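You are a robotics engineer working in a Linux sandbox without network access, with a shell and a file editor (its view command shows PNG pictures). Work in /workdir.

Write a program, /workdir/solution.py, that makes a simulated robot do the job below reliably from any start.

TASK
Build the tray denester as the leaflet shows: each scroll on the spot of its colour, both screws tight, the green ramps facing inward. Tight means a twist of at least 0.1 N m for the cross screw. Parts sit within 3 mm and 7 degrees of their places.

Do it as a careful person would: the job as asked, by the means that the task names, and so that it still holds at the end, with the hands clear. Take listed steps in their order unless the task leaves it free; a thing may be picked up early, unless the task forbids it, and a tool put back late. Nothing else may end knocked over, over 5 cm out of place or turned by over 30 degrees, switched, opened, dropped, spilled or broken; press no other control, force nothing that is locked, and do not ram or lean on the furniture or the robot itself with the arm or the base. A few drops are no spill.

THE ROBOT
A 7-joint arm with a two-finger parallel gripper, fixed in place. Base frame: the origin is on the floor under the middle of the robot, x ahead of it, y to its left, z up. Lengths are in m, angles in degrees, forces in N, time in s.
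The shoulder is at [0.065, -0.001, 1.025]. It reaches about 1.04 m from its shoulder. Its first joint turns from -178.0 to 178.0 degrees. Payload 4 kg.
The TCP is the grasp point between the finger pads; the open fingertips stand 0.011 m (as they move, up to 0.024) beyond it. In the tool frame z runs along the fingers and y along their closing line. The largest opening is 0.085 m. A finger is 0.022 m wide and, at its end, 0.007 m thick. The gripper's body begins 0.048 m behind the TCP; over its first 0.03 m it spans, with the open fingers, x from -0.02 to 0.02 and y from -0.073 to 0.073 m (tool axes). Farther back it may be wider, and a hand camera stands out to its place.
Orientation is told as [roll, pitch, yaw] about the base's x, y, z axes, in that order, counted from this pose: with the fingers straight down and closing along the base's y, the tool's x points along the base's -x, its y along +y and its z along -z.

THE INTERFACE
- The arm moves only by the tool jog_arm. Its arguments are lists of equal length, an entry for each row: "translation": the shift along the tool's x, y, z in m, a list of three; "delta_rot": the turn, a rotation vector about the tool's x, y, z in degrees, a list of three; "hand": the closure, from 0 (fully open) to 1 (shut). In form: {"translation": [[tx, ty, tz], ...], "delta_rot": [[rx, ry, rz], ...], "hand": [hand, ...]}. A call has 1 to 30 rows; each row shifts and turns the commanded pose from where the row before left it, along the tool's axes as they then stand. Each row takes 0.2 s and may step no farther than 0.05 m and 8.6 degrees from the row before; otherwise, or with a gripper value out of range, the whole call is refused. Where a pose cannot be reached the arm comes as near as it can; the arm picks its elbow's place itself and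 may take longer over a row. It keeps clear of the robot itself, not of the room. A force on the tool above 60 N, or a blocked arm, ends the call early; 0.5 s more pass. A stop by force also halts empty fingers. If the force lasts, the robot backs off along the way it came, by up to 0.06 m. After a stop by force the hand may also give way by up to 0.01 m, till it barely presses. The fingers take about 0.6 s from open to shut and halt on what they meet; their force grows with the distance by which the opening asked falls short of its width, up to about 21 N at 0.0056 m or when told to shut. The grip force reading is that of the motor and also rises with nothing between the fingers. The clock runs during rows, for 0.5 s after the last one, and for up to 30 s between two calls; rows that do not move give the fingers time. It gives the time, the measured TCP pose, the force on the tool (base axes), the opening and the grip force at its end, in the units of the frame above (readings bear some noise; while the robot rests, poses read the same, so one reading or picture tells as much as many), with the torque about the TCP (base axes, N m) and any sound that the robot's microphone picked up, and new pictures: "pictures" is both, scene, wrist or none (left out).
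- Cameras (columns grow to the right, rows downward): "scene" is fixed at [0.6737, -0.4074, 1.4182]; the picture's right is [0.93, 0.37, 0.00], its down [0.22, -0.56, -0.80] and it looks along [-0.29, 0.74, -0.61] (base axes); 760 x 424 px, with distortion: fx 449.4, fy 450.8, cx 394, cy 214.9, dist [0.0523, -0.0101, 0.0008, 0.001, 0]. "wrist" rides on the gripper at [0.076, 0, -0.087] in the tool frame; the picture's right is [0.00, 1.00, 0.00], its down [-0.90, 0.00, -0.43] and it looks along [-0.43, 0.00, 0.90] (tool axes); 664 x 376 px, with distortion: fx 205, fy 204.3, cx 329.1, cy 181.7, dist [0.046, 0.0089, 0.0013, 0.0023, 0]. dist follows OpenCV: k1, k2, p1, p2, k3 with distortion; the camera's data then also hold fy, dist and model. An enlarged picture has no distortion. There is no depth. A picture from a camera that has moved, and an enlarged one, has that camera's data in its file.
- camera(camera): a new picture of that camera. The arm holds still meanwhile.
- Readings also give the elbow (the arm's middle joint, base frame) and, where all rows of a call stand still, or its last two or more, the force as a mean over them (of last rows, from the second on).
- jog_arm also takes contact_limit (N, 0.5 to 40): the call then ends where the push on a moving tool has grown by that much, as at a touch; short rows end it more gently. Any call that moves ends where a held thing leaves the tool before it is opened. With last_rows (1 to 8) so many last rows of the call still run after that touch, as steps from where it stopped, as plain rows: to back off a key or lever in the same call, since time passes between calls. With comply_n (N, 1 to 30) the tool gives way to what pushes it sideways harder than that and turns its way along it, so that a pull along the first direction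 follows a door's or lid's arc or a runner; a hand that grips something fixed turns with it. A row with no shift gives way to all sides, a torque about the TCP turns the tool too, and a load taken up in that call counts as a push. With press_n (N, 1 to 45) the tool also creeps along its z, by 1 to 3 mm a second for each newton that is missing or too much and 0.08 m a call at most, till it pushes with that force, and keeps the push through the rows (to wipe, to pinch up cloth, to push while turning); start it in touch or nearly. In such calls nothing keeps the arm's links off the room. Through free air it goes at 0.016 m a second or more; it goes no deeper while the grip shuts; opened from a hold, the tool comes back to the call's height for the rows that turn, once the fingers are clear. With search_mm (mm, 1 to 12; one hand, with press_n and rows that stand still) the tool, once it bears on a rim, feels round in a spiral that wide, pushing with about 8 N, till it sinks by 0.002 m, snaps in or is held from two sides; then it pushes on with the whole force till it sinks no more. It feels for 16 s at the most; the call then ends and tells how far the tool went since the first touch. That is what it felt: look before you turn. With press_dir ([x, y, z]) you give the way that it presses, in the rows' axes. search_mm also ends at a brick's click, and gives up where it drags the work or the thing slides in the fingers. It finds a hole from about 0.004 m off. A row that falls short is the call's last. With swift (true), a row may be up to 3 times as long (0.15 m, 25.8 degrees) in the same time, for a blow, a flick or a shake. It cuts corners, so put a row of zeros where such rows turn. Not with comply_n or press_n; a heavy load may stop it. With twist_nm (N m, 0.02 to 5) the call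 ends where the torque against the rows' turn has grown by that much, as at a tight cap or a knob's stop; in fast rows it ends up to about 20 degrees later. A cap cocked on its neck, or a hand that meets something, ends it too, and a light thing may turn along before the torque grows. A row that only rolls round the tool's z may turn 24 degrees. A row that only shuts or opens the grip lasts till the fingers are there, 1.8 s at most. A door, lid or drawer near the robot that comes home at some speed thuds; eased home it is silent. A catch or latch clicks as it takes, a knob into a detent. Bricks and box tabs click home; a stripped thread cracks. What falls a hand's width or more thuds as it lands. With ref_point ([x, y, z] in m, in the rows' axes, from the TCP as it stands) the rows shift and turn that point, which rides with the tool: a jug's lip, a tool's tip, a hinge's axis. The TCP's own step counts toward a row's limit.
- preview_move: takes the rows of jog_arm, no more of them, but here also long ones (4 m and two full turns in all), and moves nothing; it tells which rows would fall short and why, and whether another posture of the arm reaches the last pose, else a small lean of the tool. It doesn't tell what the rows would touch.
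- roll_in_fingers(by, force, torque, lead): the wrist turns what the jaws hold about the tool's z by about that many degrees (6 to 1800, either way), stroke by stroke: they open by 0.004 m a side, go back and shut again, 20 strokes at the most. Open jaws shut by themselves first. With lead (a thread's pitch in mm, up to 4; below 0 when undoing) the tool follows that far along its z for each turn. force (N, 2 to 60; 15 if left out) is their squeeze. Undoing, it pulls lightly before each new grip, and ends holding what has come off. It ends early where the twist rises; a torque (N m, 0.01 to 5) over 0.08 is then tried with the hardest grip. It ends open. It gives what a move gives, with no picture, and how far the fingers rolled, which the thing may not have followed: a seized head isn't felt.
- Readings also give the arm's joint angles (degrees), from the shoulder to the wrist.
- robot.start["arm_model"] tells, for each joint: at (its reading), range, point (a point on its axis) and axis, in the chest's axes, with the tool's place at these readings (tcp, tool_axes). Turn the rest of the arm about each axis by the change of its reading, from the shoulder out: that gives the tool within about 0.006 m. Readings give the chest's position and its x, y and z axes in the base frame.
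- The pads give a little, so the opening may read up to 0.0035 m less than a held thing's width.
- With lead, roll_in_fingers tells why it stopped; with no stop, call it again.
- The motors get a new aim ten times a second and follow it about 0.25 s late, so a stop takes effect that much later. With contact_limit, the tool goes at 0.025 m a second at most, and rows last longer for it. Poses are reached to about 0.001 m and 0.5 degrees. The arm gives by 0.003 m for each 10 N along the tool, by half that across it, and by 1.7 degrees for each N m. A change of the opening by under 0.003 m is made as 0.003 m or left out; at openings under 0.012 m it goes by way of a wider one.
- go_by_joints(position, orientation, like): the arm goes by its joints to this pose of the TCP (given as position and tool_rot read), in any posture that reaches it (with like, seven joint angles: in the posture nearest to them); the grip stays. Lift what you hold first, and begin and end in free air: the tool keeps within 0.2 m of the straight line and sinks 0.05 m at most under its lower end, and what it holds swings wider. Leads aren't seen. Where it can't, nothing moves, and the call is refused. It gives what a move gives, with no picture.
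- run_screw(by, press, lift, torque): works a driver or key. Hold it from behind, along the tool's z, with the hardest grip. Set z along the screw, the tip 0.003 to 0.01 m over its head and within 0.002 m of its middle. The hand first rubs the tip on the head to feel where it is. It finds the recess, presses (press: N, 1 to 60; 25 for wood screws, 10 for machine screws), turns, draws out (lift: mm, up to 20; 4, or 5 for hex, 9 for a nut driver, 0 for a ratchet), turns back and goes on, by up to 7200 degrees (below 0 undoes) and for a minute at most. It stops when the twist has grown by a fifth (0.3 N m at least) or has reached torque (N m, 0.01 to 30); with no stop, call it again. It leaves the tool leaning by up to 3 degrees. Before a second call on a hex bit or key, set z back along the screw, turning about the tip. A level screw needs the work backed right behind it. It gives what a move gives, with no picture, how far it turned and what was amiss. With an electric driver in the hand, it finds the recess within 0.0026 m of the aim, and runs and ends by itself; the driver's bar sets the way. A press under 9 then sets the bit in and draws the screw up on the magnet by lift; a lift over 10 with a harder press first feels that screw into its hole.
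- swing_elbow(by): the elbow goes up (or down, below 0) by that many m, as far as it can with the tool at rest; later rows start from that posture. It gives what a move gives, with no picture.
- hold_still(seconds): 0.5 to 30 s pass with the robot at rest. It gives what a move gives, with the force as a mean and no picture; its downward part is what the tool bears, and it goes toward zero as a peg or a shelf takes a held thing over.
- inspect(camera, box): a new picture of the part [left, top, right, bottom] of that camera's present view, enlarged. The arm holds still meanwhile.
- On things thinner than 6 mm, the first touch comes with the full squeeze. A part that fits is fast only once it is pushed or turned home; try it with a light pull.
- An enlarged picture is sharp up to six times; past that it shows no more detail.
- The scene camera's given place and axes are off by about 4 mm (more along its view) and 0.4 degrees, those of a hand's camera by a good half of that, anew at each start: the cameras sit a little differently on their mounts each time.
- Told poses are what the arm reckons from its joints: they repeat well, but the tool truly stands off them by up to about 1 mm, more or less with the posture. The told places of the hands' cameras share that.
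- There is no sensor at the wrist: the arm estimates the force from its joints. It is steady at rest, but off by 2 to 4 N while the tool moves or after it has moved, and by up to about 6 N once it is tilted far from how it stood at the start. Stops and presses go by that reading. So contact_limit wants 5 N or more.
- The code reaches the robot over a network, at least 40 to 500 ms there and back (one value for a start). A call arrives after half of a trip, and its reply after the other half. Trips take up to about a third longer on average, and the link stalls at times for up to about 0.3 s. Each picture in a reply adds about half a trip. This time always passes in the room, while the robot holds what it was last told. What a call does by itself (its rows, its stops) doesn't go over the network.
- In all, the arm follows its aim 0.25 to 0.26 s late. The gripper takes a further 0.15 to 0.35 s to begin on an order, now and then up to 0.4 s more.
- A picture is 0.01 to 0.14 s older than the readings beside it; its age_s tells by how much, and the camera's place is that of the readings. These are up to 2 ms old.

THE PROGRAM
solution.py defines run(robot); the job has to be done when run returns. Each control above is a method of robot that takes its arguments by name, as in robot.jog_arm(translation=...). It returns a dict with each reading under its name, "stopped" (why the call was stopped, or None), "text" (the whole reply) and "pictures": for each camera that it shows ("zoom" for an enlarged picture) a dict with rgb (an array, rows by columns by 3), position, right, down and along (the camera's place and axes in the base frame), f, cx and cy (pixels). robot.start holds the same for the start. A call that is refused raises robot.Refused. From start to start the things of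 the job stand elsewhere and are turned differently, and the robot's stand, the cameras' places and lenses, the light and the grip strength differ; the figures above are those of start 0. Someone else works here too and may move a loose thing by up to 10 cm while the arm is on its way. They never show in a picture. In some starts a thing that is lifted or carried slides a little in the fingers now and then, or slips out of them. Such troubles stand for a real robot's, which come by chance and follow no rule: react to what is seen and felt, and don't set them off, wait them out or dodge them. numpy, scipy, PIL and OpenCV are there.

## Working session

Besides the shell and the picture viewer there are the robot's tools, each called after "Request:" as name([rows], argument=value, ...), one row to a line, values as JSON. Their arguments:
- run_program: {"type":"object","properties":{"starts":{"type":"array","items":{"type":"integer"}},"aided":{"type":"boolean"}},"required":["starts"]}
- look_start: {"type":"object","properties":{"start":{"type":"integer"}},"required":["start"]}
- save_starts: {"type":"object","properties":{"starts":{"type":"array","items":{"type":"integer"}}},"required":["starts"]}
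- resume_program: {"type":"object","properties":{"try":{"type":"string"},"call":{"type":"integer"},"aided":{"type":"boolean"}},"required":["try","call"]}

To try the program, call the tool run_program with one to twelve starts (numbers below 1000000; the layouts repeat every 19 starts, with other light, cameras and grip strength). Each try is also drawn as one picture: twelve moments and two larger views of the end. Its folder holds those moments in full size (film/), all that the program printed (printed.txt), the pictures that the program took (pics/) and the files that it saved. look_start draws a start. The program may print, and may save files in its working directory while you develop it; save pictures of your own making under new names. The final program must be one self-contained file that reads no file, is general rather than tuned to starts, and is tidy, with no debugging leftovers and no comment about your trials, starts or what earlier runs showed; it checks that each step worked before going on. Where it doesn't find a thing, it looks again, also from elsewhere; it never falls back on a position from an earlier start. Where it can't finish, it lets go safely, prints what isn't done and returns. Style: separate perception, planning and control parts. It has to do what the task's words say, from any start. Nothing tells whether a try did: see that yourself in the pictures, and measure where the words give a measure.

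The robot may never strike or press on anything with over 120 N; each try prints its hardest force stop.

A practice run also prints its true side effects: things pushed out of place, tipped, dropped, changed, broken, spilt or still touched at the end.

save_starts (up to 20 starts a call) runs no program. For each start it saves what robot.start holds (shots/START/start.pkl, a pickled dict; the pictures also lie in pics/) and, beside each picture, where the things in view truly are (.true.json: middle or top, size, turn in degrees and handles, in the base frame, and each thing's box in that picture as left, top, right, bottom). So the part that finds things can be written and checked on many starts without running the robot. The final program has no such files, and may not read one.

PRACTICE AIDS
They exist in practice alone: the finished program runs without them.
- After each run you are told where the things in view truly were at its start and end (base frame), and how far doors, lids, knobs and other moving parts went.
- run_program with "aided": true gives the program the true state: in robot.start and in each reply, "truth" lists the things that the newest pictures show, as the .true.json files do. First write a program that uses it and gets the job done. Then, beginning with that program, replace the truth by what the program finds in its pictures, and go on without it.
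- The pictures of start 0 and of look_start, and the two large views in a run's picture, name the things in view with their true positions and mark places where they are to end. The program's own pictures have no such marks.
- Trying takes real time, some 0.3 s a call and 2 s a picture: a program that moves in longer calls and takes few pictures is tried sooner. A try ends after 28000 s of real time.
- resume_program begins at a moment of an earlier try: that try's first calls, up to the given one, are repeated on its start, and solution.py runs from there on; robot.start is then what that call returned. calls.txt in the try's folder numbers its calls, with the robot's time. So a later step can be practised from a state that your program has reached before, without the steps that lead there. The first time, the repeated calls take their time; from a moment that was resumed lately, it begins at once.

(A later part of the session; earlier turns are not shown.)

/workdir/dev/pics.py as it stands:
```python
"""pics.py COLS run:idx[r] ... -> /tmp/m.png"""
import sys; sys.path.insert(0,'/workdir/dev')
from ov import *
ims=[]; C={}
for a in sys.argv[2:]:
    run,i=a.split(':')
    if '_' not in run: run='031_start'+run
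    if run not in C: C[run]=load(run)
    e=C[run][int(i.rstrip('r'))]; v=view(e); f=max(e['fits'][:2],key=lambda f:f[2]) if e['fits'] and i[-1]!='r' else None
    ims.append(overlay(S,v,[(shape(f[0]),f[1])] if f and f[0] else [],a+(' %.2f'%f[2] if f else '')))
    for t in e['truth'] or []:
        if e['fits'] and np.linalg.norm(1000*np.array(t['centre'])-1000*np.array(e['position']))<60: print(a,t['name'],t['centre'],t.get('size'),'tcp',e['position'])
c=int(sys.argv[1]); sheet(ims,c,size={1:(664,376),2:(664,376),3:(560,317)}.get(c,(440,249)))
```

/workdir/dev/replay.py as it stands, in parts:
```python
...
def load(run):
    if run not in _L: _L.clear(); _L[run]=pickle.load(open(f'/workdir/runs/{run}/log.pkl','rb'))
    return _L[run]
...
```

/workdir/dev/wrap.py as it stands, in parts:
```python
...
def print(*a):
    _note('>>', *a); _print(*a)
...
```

```bash
cd /workdir; cat src/f_job.py
```

```text
# ======================================================================================
# The job
# ======================================================================================

ATTEMPTS = 20
NUDGES = [at(), at()] + [at(yaw=yaw) @ at(x=far) @ at(yaw=-yaw)
                         for far, yaws in ((1.3, (0, 180, 90, 270)), (2.2, ROUND)) for yaw in yaws]
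STROKE = 128.0  # the driver turns from this far to one side of the wrist's middle to the other
IN_HAND = (1.5, 0.7, 0.7, 0.01, 0.01, 0.7)  # how far a part may sit from where it was gripped
TIGHT = 0.25    # N m: the 0.1 that is asked for, and room for the arm's rough reading


class Scout:
    """Takes the hand round the bench and finds things."""

    def __init__(self, arm, workplace):
        self.arm, self.eyes, self.workplace = arm, Eyes(arm), workplace

    def travel(self, goal):
        """Takes the empty hand to a pose."""
        arm = self.arm
        if arm.contorted:
            arm.straighten()
        arm.go(Planner(self.workplace).way(arm.aim, goal, arm.roll, arm.opening))
        arm.lift_elbow()

    def bring(self, part, place, above):
        """Carries a held part to above a place, and sees before each leg of the way whether it has slid."""
        arm, legs = self.arm, None
        while legs != []:
            held = self.look_at_held(part, IN_HAND)[0] if part.firm else part.held
            slid = has_slid(part.held, held)
            if slid or legs is None:
                part.held = held if slid else part.held
                planner, goal = Planner(self.workplace), place @ inverse(part.held)
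                if slid and not planner.has_room(goal, arm.opening):
                    raise Trouble("it has slid in the fingers")
                legs = planner.low_way(arm.aim, raised(goal, above), arm.roll, arm.opening, part)
            if arm.follow(legs.pop(0), contact_limit=20):
                part.doubt += 15
                raise Trouble("it met something on its way")
        arm.lift_elbow()

    def stand_back(self, pose):
        """Goes to a pose to look from, or to above it if something stands there."""
        planner = Planner(self.workplace)
        self.travel(within_reach(planner.skimming([pose], hand_points(round(self.arm.opening)), 15)[0]))

    def find_base(self):
        """Finds the base and, from three sides of it, how the hand's camera sits."""
        arm, eyes = self.arm, self.eyes
        for place in self.base_places():
            self.travel(look_pose(place))
            for guess, _ in spot(eyes.wrist(), BASE_PATTERN, at(*place), 250, range(0, 180, 3))[:1]:
                if guess[:3, 1] @ (guess[:3, 3] - SHOULDER) < 0:
                    guess = guess @ at(yaw=180)
                guess, views = raised(guess, PLATE_HEIGHT), []
                for yaw, height in ((0, 85), (0, 200), (-90, 140), (180, 200), (180, 85)):
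                    arm.swing(within_reach(guess @ at(z=height, yaw=yaw) @ DOWN @ at(x=-35)))
                    views.append(eyes.wrist(BASE, guess, 12))
                try:
                    base, mount = calibrate(views, guess, eyes.mount)
                    base = raised(base, self.feel_post(base))
                except Trouble as trouble:
                    print(trouble)
                    continue
                self.workplace.base, eyes.mount = refine(views, base, mount, 0.01)
                return
        raise Trouble("the base wasn't found")

    def get_bearings(self):
        """Finds all that stands on the bench; the leaflet from before and after the hand has gone aside to a board."""
        workplace, first = self.workplace, self.eyes.scene()
        self.arm.lift_elbow()
        self.find_base()
        self.locate(workplace.stage)
        workplace.leaflet = find_leaflet([first, self.eyes.scene()], raised(workplace.base, -PLATE_HEIGHT))
        for holder in sorted(workplace.holders[1:], key=lambda holder: holder.shape is not FRAME):
            with suppress(Trouble):
                self.locate(holder)

    def base_places(self):
        middle = at(*SHOULDER[:2], BENCH_HEIGHT)
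        for guess, _ in spot(self.eyes.scene(), BASE_PATTERN, middle, 900, range(0, 180, 4), 5):
            yield guess[:3, 3]
        for yaw in (45, 0, 90, -45):
            yield (middle @ at(yaw=yaw) @ at(x=550))[:3, 3]

    def feel_post(self, base):
        """How much higher than thought the base is, by a touch on its near post."""
        touch = base @ at(*POST + FINGERTIP * UP, 180) @ DOWN
        self.arm.open_to(0)
        self.arm.move(raised(touch, 30))
        self.arm.settle(raised(touch, 14))
        height = self.arm.feel(raised(touch, -14), 6) - 14
        self.arm.rise(30)
        self.arm.open_to(85)
        if height < -12:
            raise Trouble("the base's post wasn't felt")
        return height

    def pattern_of(self, holder):
        """A holder's colours; those of a board include what still stands on it."""
        standing = [part for part in self.workplace.parts if part.holder is holder and part.at_rest]
        return holder.pattern + [(part.kind.colour, part.rest[2, 3] + 25, [(*part.rest[:2, 3], 12, 12, 1)])
                                 for part in standing if holder.shape is BOARD and part.kind.colour]

    def likely_places(self, holder):
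        """Where it was last seen, where the scene camera suggests, and then all along the bench."""
        bench = raised(self.workplace.base, -PLATE_HEIGHT)
        if holder.pose is not None:
            yield holder.pose[:3, 3]
        for guess, score in spot(self.eyes.scene(), self.pattern_of(holder), bench, 600, range(0, 360, 6), 4):
            if score > 0.4:
                yield guess[:3, 3]
        for y, x in product((30, -110, 170), (330, -330)):
            yield (bench @ at(x, y))[:3, 3]

    def locate(self, holder):
        """Looks where a holder lies now; tells whether that is a new place."""
        twins = [other.pose[:3, 3] for other in self.workplace.holders
                 if other is not holder and other.shape is holder.shape and other.pose is not None]
        for place in self.likely_places(holder):
            for _ in range(3):
                self.stand_back(look_pose(place))
                found = sight(self.eyes.wrist(), holder, self.pattern_of(holder), at(*place), 220)
                if found is None or any(length(found[:3, 3] - other) < 120 for other in twins):
                    break
                off, place = length(found[:3, 3] - place), found[:3, 3]
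                if off < 70:
                    moved = holder.pose is None or differ(holder.pose, found, (5, 5, 5, 2, 2, 2))
                    holder.pose = found if moved else holder.pose
                    return moved
        raise Trouble(f"the {holder.name} wasn't found")

    def look_at(self, kind, guess, play):
        """The pose of a part that should be near `guess`, or None if it isn't there."""
        view = self.eyes.wrist(kind.shape, guess, 12)
        level = guess @ inverse(DRIVER_LYING) if kind is DRIVERS else guess
        search = span(7, 1), span(7, 1), [0], [0], [0], span(4, 2) if play[5] > 1 else [0]
        pose, support = fit(view, kind.shape, guess, play, search, level)
        return pose if support > kind.clarity and has_colour(view, kind, pose) else None

    def look_at_held(self, part, play):
        """How a part sits in the hand, and the view, in which the part hides what lies behind it."""
        tool, shape = self.arm.pose, part.kind.whole
        view = self.eyes.wrist(shape, tool @ part.held, 18)
        pose, support = fit_held(view, part.kind, tool @ part.held, play)
        held = inverse(tool) @ pose if support > 0.4 else part.held
        if support < part.shown * (0.7 if has_slid(part.held, held) else 0.5):
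            part.firm = False
            raise Trouble("it has shifted in the fingers")
        part.shown = max(part.shown, support)
        view.screens = [(shape, tool @ held)]
        return held, view

    def seat_offset(self, view, part):
        """How far a part's seat shows from where it should be."""
        workplace = self.workplace
        if part.kind is SCREWS:
            landmark, expected = BAR, workplace.base @ at(*part.seat[:2, 3], POST[2])
        else:
            landmark, expected = BASE, workplace.base
            view.screens += [(other.kind.shape, workplace.pose_of(other)) for other in workplace.parts if other.placed]
        seen, support = fit(view, landmark, expected, (1, 1, 0.01, 0.01, 0.01, 0.01))
        return (seen[:2, 3] - expected[:2, 3]) * (support > 0.5)

    def look_at_tip(self, tip):
        """A view of the driver's tip over a bar, and its place in the tool's frame, or None if it isn't near `tip`."""
        guess = self.arm.pose @ at(*tip) @ DOWN
        view = self.eyes.wrist(BIT, guess, 22)
        search = span(14, 0.5), span(2, 0.5), [0], [0], [0], [0]
        pose, support = fit(view, BIT, guess, (2, 1, 0.01, 0.01, 0.01, 0.01), search)
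        return view, (inverse(self.arm.pose) @ pose)[:3, 3] if support > 0.6 else None

    def survey(self, part, point, shown, radius):
        """Looks at a disc of radius `shown` from three sides for a part whose middle is within `radius` of it.

        Gives the views and what they suggest, the likeliest first.
        """
        workplace, views = self.workplace, []
        for pose in survey_poses(point):
            self.stand_back(pose)
            views.append(self.eyes.wrist(Shape(marks=[circle(0, 0, 0, shown, 10)]), at(*point), 0))
        relief = workplace.relief(part.holder if part.kind is FRAMES else None)
        return views, recognise(views, part.kind, point, radius, relief, workplace.niches(part))

    def search(self, part):
        """The pose of a part that isn't where it belongs: looks round where it was last, then farther off."""
        kind, workplace = part.kind, self.workplace
        self.arm.open_to(85)
        for holder in workplace.holders:
            if holder.shape is BOARD or holder.pose is None:
                with suppress(Trouble):
                    self.locate(holder)
        radius, size = min(45 * (1 + kind.astray.cell), 140), length(np.ptp(kind.whole.surface, axis=0)) / 2
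        doubtful = []
        for point in search_points(part.last_near, radius):
            guesses = [pose for merit, pose in self.survey(part, point, radius, radius)[1] if merit > 0.4]
            middles = [carry(pose, kind.whole.middle[None])[0] for pose in guesses]
            for k in thinned(middles, 30)[:2] if middles else ():
                views, found = self.survey(part, middles[k], size + 25, 20 + 0.4 * size)
                for merit, pose in found[:1]:
                    if kind in SCROLLS.values() and pose[2, 2] > 0.9:
                        pose = with_spin(views, kind, pose)
                    misses = sum(length(middles[k] - miss) < 15 + size / 2 for miss in part.misses)
                    doubtful.append((merit - 0.1 * misses, pose))
                    if doubtful[-1][0] > 0.55:
                        return pose
        merit, pose = max(doubtful, key=lambda pair: pair[0], default=(0, None))
        if merit < 0.42:
            raise Lost(f"the {kind.name} wasn't found")
        return pose

    def find(self, part):
        if not part.at_rest:
            return part.kind.astray.righted(self.search(part))
        self.arm.open_to(part.kind.width + APPROACH_GAP)
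        self.locate(part.holder)
        return self.workplace.pose_of(part)


class Job:
    """Handles the parts and the driver."""

    def __init__(self, robot):
        self.arm, self.workplace = Arm(robot), Workplace()
        self.scout = Scout(self.arm, self.workplace)
        self.loose = [part for part in self.workplace.parts if part.kind is SCREWS]
        self.chances = 0  # after how many more troubles what is held may stay in the hand

    # ---- Taking and setting down

    def grasp(self, part, grip, way_out=()):
        """Comes down on a part from above it, takes it, draws it along a way if there is one, and lifts it off."""
        arm, pose = self.arm, grip.tool @ grip.held
        part.last_near = carry(pose, part.kind.whole.middle[None])[0]
        self.workplace.failed.append(grip.tool)
        arm.settle(raised(grip.tool, 36))
        if arm.feel(grip.tool, 10) > 3:
            raise Trouble("the fingers met something on their way down")
        if not arm.close_on(grip.width):
            part.misses.append(part.last_near)
            arm.open_to(grip.opening)
            raise Trouble("the fingers didn't close on it")
        self.workplace.failed.pop()
        part.held, part.firm, part.shown, part.last_near = inverse(arm.pose) @ pose, True, 0.0, None
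        self.chances = 2
        if way_out:
            arm.follow(way_out, contact_limit=15)
        arm.rise(CLEARANCE + 1 + part.kind.astray.hole)

    def pick(self, part, pose):
        """Takes a part that stands upright, after a last look at it; tells whether there is a grip for that."""
        kind, planner = part.kind, Planner(self.workplace, part)
        grip = planner.driver_grip(pose) if kind is DRIVERS else planner.upright_grip(part, pose)
        if grip is None:
            return False
        self.arm.open_to(grip.opening)
        self.scout.travel(within_reach(raised(grip.tool, HOVER)))
        seen, at_rest = self.scout.look_at(kind, pose, kind.play), part.at_rest
        if seen is None and at_rest:
            part.last_near = carry(pose, kind.whole.middle[None])[0]
            if self.scout.locate(part.holder):
                part.last_near = None
            raise Trouble("it isn't where it was")
        if at_rest:
            part.rest = inverse(part.holder.pose) @ seen
        if seen is not None:
            grip.tool = seen @ inverse(grip.held)
        self.grasp(part, grip)
        return True

    def lower_into(self, part, place, depth, seat):
        """Carries a held part over a place and feels it in by `depth`; `seat` tells whether that is its seat."""
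        arm, scout = self.arm, self.scout
        nudges = NUDGES[:2] + [at(yaw=yaw) for yaw in (7, -7) if part.kind in SCROLLS.values()] + NUDGES[2:]
        scout.bring(part, place, depth + CLEARANCE)
        for nudge in nudges[:8] if seat else nudges:
            held, view = scout.look_at_held(part, IN_HAND if seat else (0.7, 0.7, 0.7, 0.01, 2, 0.5))
            slid, part.held = has_slid(part.held, held), held
            goal = at(*scout.seat_offset(view, part) if seat else ()) @ place @ nudge @ inverse(held)
            if slid:
                if not Planner(self.workplace).has_room(goal, arm.opening):
                    raise Trouble("it has slid in the fingers")
                arm.rise(max(goal[2, 3] + depth + CLEARANCE - arm.aim[2, 3], 0))
            arm.settle(raised(goal, depth + 4))
            if arm.feel(raised(goal, -3), 8) < 5:
                return
            arm.move(raised(goal, depth + CLEARANCE), 6)
        self.workplace.failed.append(goal)
        raise Trouble("it doesn't go in")

    def set_down(self, part, place):
        """Carries a held part over a place and lowers it till it rests there, or the fingertips do."""
        lack = Planner(self.workplace).lack(place @ inverse(part.held), self.arm.opening)
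        self.scout.bring(part, raised(place, lack), CLEARANCE + 3)
        self.arm.feel(raised(place @ inverse(part.held), -6 if part.firm else -45), 6)

    def release(self, part):
        """Opens the hand and takes it off; till it is seen, the part is only known to be near."""
        arm = self.arm
        part.last_near, part.held = carry(arm.pose @ part.held, part.kind.whole.middle[None])[0], None
        arm.open_to((arm.load or part.kind.width) + RELEASE_GAP)
        if abs(arm.aim[2, 1]) > 0.4:
            arm.move(arm.aim @ at(z=-30), 6)
        arm.rise(55, 10)

    def put_back(self, part):
        """Takes a held part back to its holder, and into its hole there if it is known how it is held."""
        astray, arm = part.kind.astray, self.arm
        above, here = astray.fall if part.firm else astray.hole, (arm.pose @ part.held)[:3, 3]
        homes = [(cost + 0.05 * length(home[:3, 3] - here), home) for cost, home in self.workplace.homes(part)]
        slack = 18 if part.kind is DRIVERS else 4
        home, _ = Planner(self.workplace).setting(Grip(None, part.held, arm.load, None), homes, above, slack)
        if home is None:
            raise Trouble("it can't go back to its holder as it is held")
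        if astray.hole and part.firm:
            self.lower_into(part, raised(home, above), astray.hole - above, False)
            self.release(part)
            part.rest, part.last_near = inverse(part.holder.pose) @ home, None
        else:
            self.set_down(part, raised(home, above))
            self.release(part)

    def retrieve(self, part, pose):
        """Takes a stray part back to its holder, or else moves it to where it can be taken better."""
        arm, planner = self.arm, Planner(self.workplace, part)
        part.last_near = carry(pose, part.kind.whole.middle[None])[0]
        grip, laid = planner.retrieval(part, pose)
        if grip is None:
            self.drag(part, planner.dragging(part, pose))
            return
        arm.open_to(grip.opening)
        self.scout.travel(within_reach(raised(grip.tool, 45)))
        self.grasp(part, grip, planner.freeing(part, grip))
        if laid is None:
            self.put_back(part)
        else:
            self.set_down(part, laid)
            self.release(part)

    def drag(self, part, poses):
        """Draws a part into the open under the shut fingertips."""
        if poses is None:
            part.misses.append(part.last_near)
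            raise Trouble("the fingers can't get at it")
        arm, (start, end) = self.arm, poses
        self.workplace.failed.append(start)
        arm.open_to(0)
        self.scout.travel(within_reach(raised(start, 30)))
        pressing = arm.feel(raised(start, -5), 6) - 7.5
        arm.follow([raised(start, pressing)], loaded=True)
        arm.follow(route(arm.aim, raised(end, pressing), 3), loaded=True, contact_limit=15)
        arm.rise(40)

    def recover(self, part):
        """Gets the hand clear after a trouble. What it still holds is kept, to be put back, or lowered and let go."""
        arm = self.arm
        arm.pause()
        holds = part.held is not None and arm.closure == 1 and arm.opening > 2.5
        if holds and self.chances > 0:
            self.chances -= 1
            if not (arm.load and part.firm):
                part.held, part.firm, arm.load = sunk(part, arm.pose, arm.opening), False, arm.opening
            arm.rise(CLEARANCE)
            return
        arm.load = None
        if part.held is not None:
            part.last_near, part.held = carry(arm.pose @ part.held, part.kind.whole.middle[None])[0], None
        if holds:
            arm.feel(raised(arm.aim, BENCH_HEIGHT + FINGERTIP - arm.aim[2, 3]), 6)
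            arm.open_to(arm.opening + APPROACH_GAP)
        arm.rise(40)

    def persist(self, part, step):
        """Repeats a step with a part till the step tells that it is done."""
        troubled = False
        for _ in range(ATTEMPTS):
            try:
                if troubled:
                    self.recover(part)
                troubled = False
                if step(part):
                    return
            except Trouble as trouble:
                print(f"The {part.kind.name}: {trouble}.")
                troubled = True
        self.chances = 0
        self.recover(part)
        raise Lost(f"the {part.kind.name} gave too much trouble")

    # ---- The parts

    def sits(self, part, pose):
        """Whether a part at this pose is in its seat."""
        off = inverse(self.workplace.base @ part.seat) @ pose
        turned = min(abs(wrapped(yaw_of(off) - spin)) for spin in part.kind.spins)
        return (length(off[:2, 3]) < 3 and -7 < off[2, 3] < 3 and angle_between(off[:3, 2], UP) < 6
                and (part.kind.astray.round or turned < 6))

    def fit_part(self, part):
        """One go at bringing a part to its seat; tells whether it is seen there."""
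        kind, workplace, scout = part.kind, self.workplace, self.scout
        if part.held is not None:
            self.put_back(part)
            return False
        pose = scout.find(part)
        if not self.sits(part, pose):
            if not self.pick(part, pose):
                self.retrieve(part, pose)
                return False
            seat, _ = Planner(workplace).seating(part, part.held)
            if seat is None:
                raise Trouble("its seat is out of reach as it is held")
            self.lower_into(part, seat, kind.depth, True)
            if kind is SCREWS:
                self.arm.roll_in(1620)
                seat = raised(seat, -3)
            self.release(part)
            pose = scout.look_at(kind, seat, np.maximum(kind.play, (0, 0, 2, 0, 0, 0)))
        if pose is None or not self.sits(part, pose):
            raise Trouble("it doesn't show in its seat")
        part.placed, part.last_near = True, None
        return True

    # ---- The driver

    def swing_driver(self, driver, slant):
        """Swings the driver between the pads to a slant."""
        arm, base = self.arm, self.workplace.base
        if abs(slant_of(driver.held)) > 30:
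            self.scout.bring(driver, pivot_poses(base, driver.held, slant)[0] @ driver.held, 0)
        above, beside, *swing = pivot_poses(base, driver.held, slant)
        arm.swing(above)
        arm.settle(beside, 10)
        arm.move(swing[0], 5)
        arm.load = DRIVER_WIDTH  # the handle isn't quite round, and may roll between the pads from here on
        arm.follow(swing[1:])
        driver.held, driver.shown = swung(driver.held, slant), 0.0
        arm.rise(62, 15)

    def gauge(self, driver, screw):
        """Touches the bar beside a screw to note where the driver's tip is; gives the screw's foot on the bar."""
        arm, base, tip = self.arm, self.workplace.base, driver.held[:3, 3]
        frame = driving_frame(carry(base, np.array([[18, screw.seat[1, 3], BAR_TOP]]))[0], yaw_of(base), tip)
        arm.swing(driving_pose(frame, tip, 14))
        _, seen = self.scout.look_at_tip(tip)
        tip = tip if seen is None else seen
        arm.settle(driving_pose(frame, tip, 12))
        view, tip = self.scout.look_at_tip(tip + (arm.feel(driving_pose(frame, tip, -10), 6) - 10) * UP)
        arm.rise(14)
        if tip is None:
            raise Trouble("its tip doesn't show where it should")
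        driver.held = with_tip(driver.held, tip)
        seat = raised(base @ screw.seat, -3.5)
        head, support = fit(view, SCREW, seat, (1, 1, 0.01, 0.01, 0.01, 0.01),
                            (span(3, 0.5), span(3, 0.5), [0], [0], [0], [0]))
        return np.r_[(head if support > 0.6 else seat)[:2, 3], frame[2, 3]]

    def drive(self, foot, tip):
        """One stroke of the driver; tells whether the screw is tight after it."""
        arm = self.arm
        frame = driving_frame(foot, bearing(foot - SHOULDER) - 180, tip)
        arm.swing(driving_pose(frame, tip, 12, STROKE))
        arm.settle(driving_pose(frame, tip, 12, STROKE))
        pressing = arm.feel(driving_pose(frame, tip, -4, STROKE), 6) - 9
        arm.follow([driving_pose(frame, tip, pressing, STROKE)], loaded=True)
        stopped = arm.follow([driving_pose(frame, tip, pressing - (STROKE - yaw) / 360, yaw)
                              for yaw in np.linspace(STROKE, -STROKE, 31)[1:]], loaded=True, twist_nm=0.3)
        yaw = yaw_of(inverse(frame) @ arm.pose @ DOWN)
        felt = self.resistance(lambda more: driving_pose(frame, tip, pressing - 0.7, yaw - more)) if stopped else 0
        arm.move(raised(arm.aim, 12 - pressing), 3)
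        return felt > TIGHT

    def resistance(self, pose_at):
        """The twist with which a screw resists; `pose_at` gives the hand's pose for so many degrees more.

        The arm's reading has an offset, which shows once the driver is eased off within its play.
        """
        twists = []
        for more in range(0, 31, 6):
            twists.append(self.arm.twist_at(pose_at(more)))
            if twists[-1] - twists[0] > 2.4 * TIGHT:
                break
        return np.mean(twists[-2:]) - np.mean([self.arm.twist_at(pose_at(more - less)) for less in (3, 5, 7)])

    def tighten(self, driver, screw):
        for _ in range(4):
            foot = self.gauge(driver, screw)
            if any(self.drive(foot, driver.held[:3, 3]) for _ in range(3)):
                self.loose.remove(screw)
                return

    def lies_home(self, driver, pose):
        home = driver.holder.pose @ DRIVER_LYING
        off = np.diff(carry(np.array([home, pose]), DRIVER.middle[None]), axis=0)
        return length(off) < 40 and angle_between(home[:3, 2], pose[:3, 2]) < 15 and pose[2, 3] < BENCH_HEIGHT + 15

    def use_driver(self, driver):
        """One go at tightening the screws and laying the driver back; tells whether all that is done."""
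        if driver.held is None:
            pose = self.scout.find(driver)
            if not self.loose and self.lies_home(driver, pose):
                driver.last_near = None
                return True
            if not (self.loose and self.pick(driver, pose)):
                driver.rest = Planner(self.workplace, driver).roomy_rest(driver)
                self.retrieve(driver, pose)
                return False
            self.swing_driver(driver, 0)
            for screw in list(self.loose):
                self.tighten(driver, screw)
        if driver.firm and abs(slant_of(driver.held)) < 30:
            slant, driver.rest = Planner(self.workplace).driver_return(driver)
            self.swing_driver(driver, slant)
            driver.held = self.scout.look_at_held(driver, IN_HAND)[0]
        self.put_back(driver)
        if self.scout.look_at(DRIVERS, self.workplace.pose_of(driver), DRIVERS.play) is None:
            return False
        driver.last_near = None
        return not self.loose

    def tighten_screws(self):
        try:
            self.persist(self.workplace.driver, self.use_driver)
        except Lost:
            if self.loose:
                raise
            print("The driver isn't back in its place.")

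    def build(self):
        self.scout.get_bearings()
        for part in self.workplace.parts:
            if part.kind is GUIDES and self.loose:
                self.tighten_screws()
            self.persist(part, self.fit_part)
        self.scout.stand_back(look_pose(self.workplace.base[:3, 3]))


def run(robot):
    job = Job(robot)
    try:
        job.build()
    except (Trouble, Lost) as trouble:
        missing = [part.kind.name for part in job.workplace.parts if not part.placed]
        print(f"Not finished: {trouble}. Not in place: {', '.join(missing) or 'nothing'}. "
              f"Screws not tight: {len(job.loose)}.")
```

```bash
cd /workdir; cat src/e_control.py; python dev/pics.py 2 042_start133:68 042_start133:69; python - <<'E'
import pickle
L=pickle.load(open('runs/042_start133/log.pkl','rb'))
print(type(L), len(L))
r=L[194] if isinstance(L,list) else None
for i in (193,194,195):
    r=L[i]
    print(type(r), (list(r.keys()) if isinstance(r,dict) else len(r)))
E
```

```text
# ======================================================================================
# Control
# ======================================================================================

class Arm:
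    """Moves the arm and the fingers. Rows count from the commanded pose, which `aim` keeps track of."""

    def __init__(self, robot):
        self.robot, self.reading = robot, robot.start
        self.aim = self.pose
        self.closure = 0.0
        self.load = None  # the width of what the fingers should be holding

    @property
    def pose(self):
        axes = Rotation.from_euler("xyz", self.reading["tool_rot"], degrees=True).as_matrix()
        return rigid(axes, 1000 * np.array(self.reading["position"])) @ DOWN

    @property
    def opening(self):
        return 1000 * self.reading["gripper_width"]

    @property
    def roll(self):
        return self.reading["joint angles"][6]

    @property
    def contorted(self):
        """Whether the wrist has flipped over or the elbow has sunk aside."""
        _, _, elbow, _, swivel, bend, _ = self.reading["joint angles"]
        return bend < 0 or abs(swivel) > 120 or abs(elbow) > 80

    def call(self, name, aim, loaded=False, **arguments):
        """Runs a control that should leave the tool at `aim`; tells why it stopped, if it did.

        Unless the arm gives under a load, what it misses by is put down to the commanded pose.
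        """
        try:
            self.reading = getattr(self.robot, name)(**arguments)
        except self.robot.Refused as refusal:
            raise Trouble(f"the robot refused a move: {refusal}") from None
        stopped, off = self.reading["stopped"], untwist(inverse(aim) @ self.pose)
        astray = differ(aim, self.pose, (1.5, 1.5, 3, 0.7, 0.7, 0.7))
        self.aim = aim @ twist(off * (1 if stopped else 0 if loaded else 1 if astray else 0.2))
        if self.load and ("left the tool" in (stopped or "") or abs(self.opening - self.load) > min(4, self.load / 4)):
            self.load = None
            raise Trouble("it has slipped from the fingers")
        return stopped

    def picture(self, camera, frame=None):
        if frame is None:
            return self.robot.camera(camera=camera)["pictures"][camera]
        return self.robot.inspect(camera=camera, box=frame)["pictures"]["zoom"]

    def follow(self, poses, **options):
        """Goes through poses, a row for each; tells why it stopped, if it did."""
        rows = np.array([untwist(inverse(a) @ b) for a, b in zip([self.aim] + poses, poses)])
        for batch in np.array_split(np.arange(len(rows)), -(-len(rows) // 30)):
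            stopped = self.call("jog_arm", poses[batch[-1]], translation=(rows[batch, :3] / 1000).tolist(),
                                delta_rot=rows[batch, 3:].tolist(), hand=[self.closure] * len(batch), **options)
            if stopped:
                return stopped
        return None

    def go(self, poses, **options):
        """Goes through poses in free air."""
        stopped = self.follow(poses, **options)
        if stopped:
            raise Trouble(f"a move was cut short: {stopped}")

    def move(self, goal, step=20.0):
        self.go(route(self.aim, goal, step))

    def swing(self, goal):
        """A straight move that turns the way round that the last joint can go."""
        self.go(route(self.aim, goal, 30, self.roll))

    def settle(self, goal, step=20.0):
        """A straight move that has to end at its goal, and that notes how far the arm sags there."""
        for _ in range(3):
            self.move(goal, step)
            self.aim[2, 3] = self.pose[2, 3]
            if length(self.reading["force"]) > 14:
                raise Trouble("something is in the way")
            if length(self.pose[:2, 3] - goal[:2, 3]) < 1.2 and abs(self.pose[2, 3] - goal[2, 3]) < 3:
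                return
        if length(self.pose[:3, 3] - goal[:3, 3]) > 3:
            raise Trouble("the arm doesn't get there")

    def rise(self, height, step=6.0):
        self.move(within_reach(raised(self.aim, height)), step)

    def feel(self, goal, limit):
        """A slow move straight down that ends at a touch; tells how far above its goal the hand stays."""
        stopped = self.follow(route(self.aim, goal, 3.0), loaded=True, contact_limit=limit)
        short = self.pose[2, 3] - goal[2, 3]
        self.aim = raised(goal, short if stopped else 0)
        return short

    def lift_elbow(self):
        if abs(self.reading["joint angles"][2]) > 35:
            self.call("swing_elbow", self.aim, by=0.4)

    def straighten(self):
        """Takes the empty hand up and in, and there brings the arm back to its usual posture."""
        home, joints = home_posture(self.aim)
        self.rise(max(CLEAR_HEIGHT + 30 - self.aim[2, 3], 0), 20)
        self.move(rigid(self.aim[:3, :3], home[:3, 3]), 30)
        angles = Rotation.from_matrix((home @ DOWN)[:3, :3]).as_euler("xyz", degrees=True)
        self.call("go_by_joints", home, position=(home[:3, 3] / 1000).tolist(), orientation=angles.tolist(),
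                  like=joints)

    def open_to(self, width):
        self.closure, self.load = float(np.clip(1 - width / 85, 0, 1)), None
        self.follow([self.aim])

    def close_on(self, width):
        """Shuts the fingers; tells whether they hold something of this width."""
        self.open_to(0)
        if abs(self.opening - width) < 3:
            self.load = self.opening
        return self.load is not None

    def roll_in(self, angle):
        """Turns a held screw in with the fingers, which end open."""
        self.load = None
        self.call("roll_in_fingers", self.aim, by=angle, lead=1)

    def pause(self):
        self.call("hold_still", self.aim, loaded=True, seconds=0.5)

    def twist_at(self, pose):
        """Goes to a pose near by, and gives the twist (N m) with which the work resists a clockwise turn there."""
        self.follow([pose], loaded=True)
        self.pause()
        return self.reading["wrist_torque"][2]


042_start133:68 bearing bar [0.537, 0.481, 0.81] [0.106, 0.022, 0.01] tcp [0.5367, 0.4799, 0.86]
042_start133:68 cross screw [0.537, 0.48, 0.832] [0.011, 0.011, 0.02] tcp [0.5367, 0.4799, 0.86]
<class 'list'> 284
<class 'dict'> ['pic', 'call', 'cam', 'fits', 'truth', 'position', 'tool_rot', 'width']
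<class 'dict'> ['pic', 'call', 'cam', 'fits', 'truth', 'position', 'tool_rot', 'width']
<class 'dict'> ['pic', 'call', 'cam', 'fits', 'truth', 'position', 'tool_rot', 'width']
```

View /tmp/m.png

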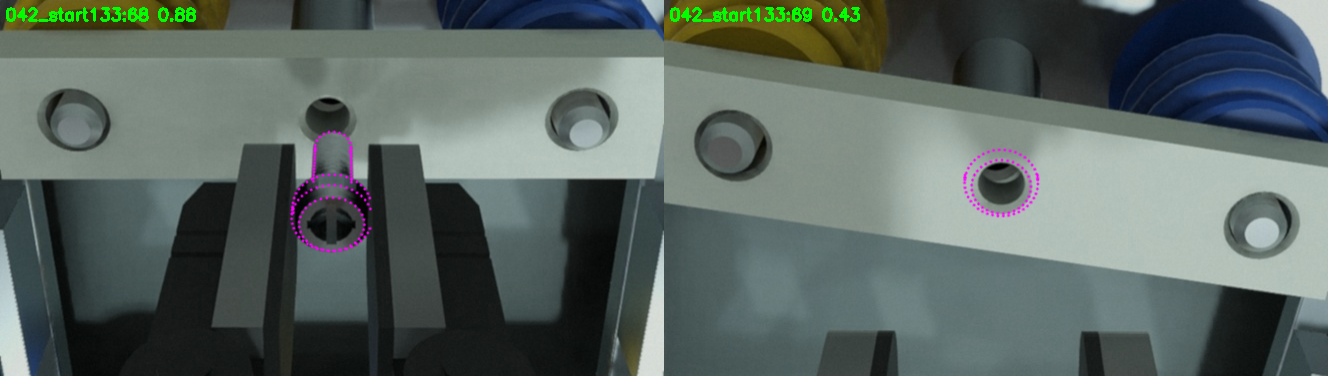

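```bash
cd /workdir; ls runs/042_start133 | head -20; sed -n '192,200p' runs/042_start133/calls.txt | cut -c1-400; cat /tmp/hd.py; grep -n '^>>' runs/042_start133/log.txt | head -20; grep -n 'recog\|survey' runs/042_start133/log.txt | head -20 | cut -c1-250
```

```text
calls.txt
film
film.png
log.pkl
log.txt
pics
printed.txt
solution.py
192 444.2 s jog_arm
193 446.1 s jog_arm
194 467.5 s roll_in_fingers
195 468.8 s jog_arm
196 470.7 s jog_arm
197 470.9 s inspect
198 472.3 s hold_still
199 474.4 s jog_arm
200 476.3 s jog_arm
import sys,time; sys.path.insert(0,'/workdir/dev')
from layouts import *
for s in (7,0,3):
    w=place(s)
    for p in w.parts[:6]: p.placed=True
    part=w.parts[6]; 
    for x,y in ((128,27),(148,48),(160,-20),(150,110),(0,-130),(60,130),(-150,40)):
        pose=w.base@at(x,y,-30+19.8)@DOWN
        part.last_near=pose[:3,3]
        t=time.time(); pl=Planner(w,part)
        grips=pl.loose_grips(SCREWS,pose,SCREWS.astray.pinches)
        leans=sorted({round(angle_between(g.tool[:3,2],-UP)) for c,g in grips}); widths={g.width for c,g in grips}
        g,laid=pl.retrieval(part,pose); dr=pl.dragging(part,pose); print("drag",dr is not None,end=" ")
        print(s,x,y,len(grips),leans,widths,'->',None if g is None else ('home' if laid is None else 'lay'),'%.0fs'%(time.time()-t),flush=True)
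213:>> The cross screw: it doesn't show in its seat.
261:>> The cross screw: the fingers can't get at it.
369:>> The cross screw: the fingers can't get at it.
453:>> The cross screw: the fingers can't get at it.
562:>> The cross screw: the fingers can't get at it.
631:>> Traceback (most recent call last):
653:    views, found = self.survey(part, middles[k], size + 25, 20 + 0.4 * size)
655:  File "solution.py", line 2000, in survey
```

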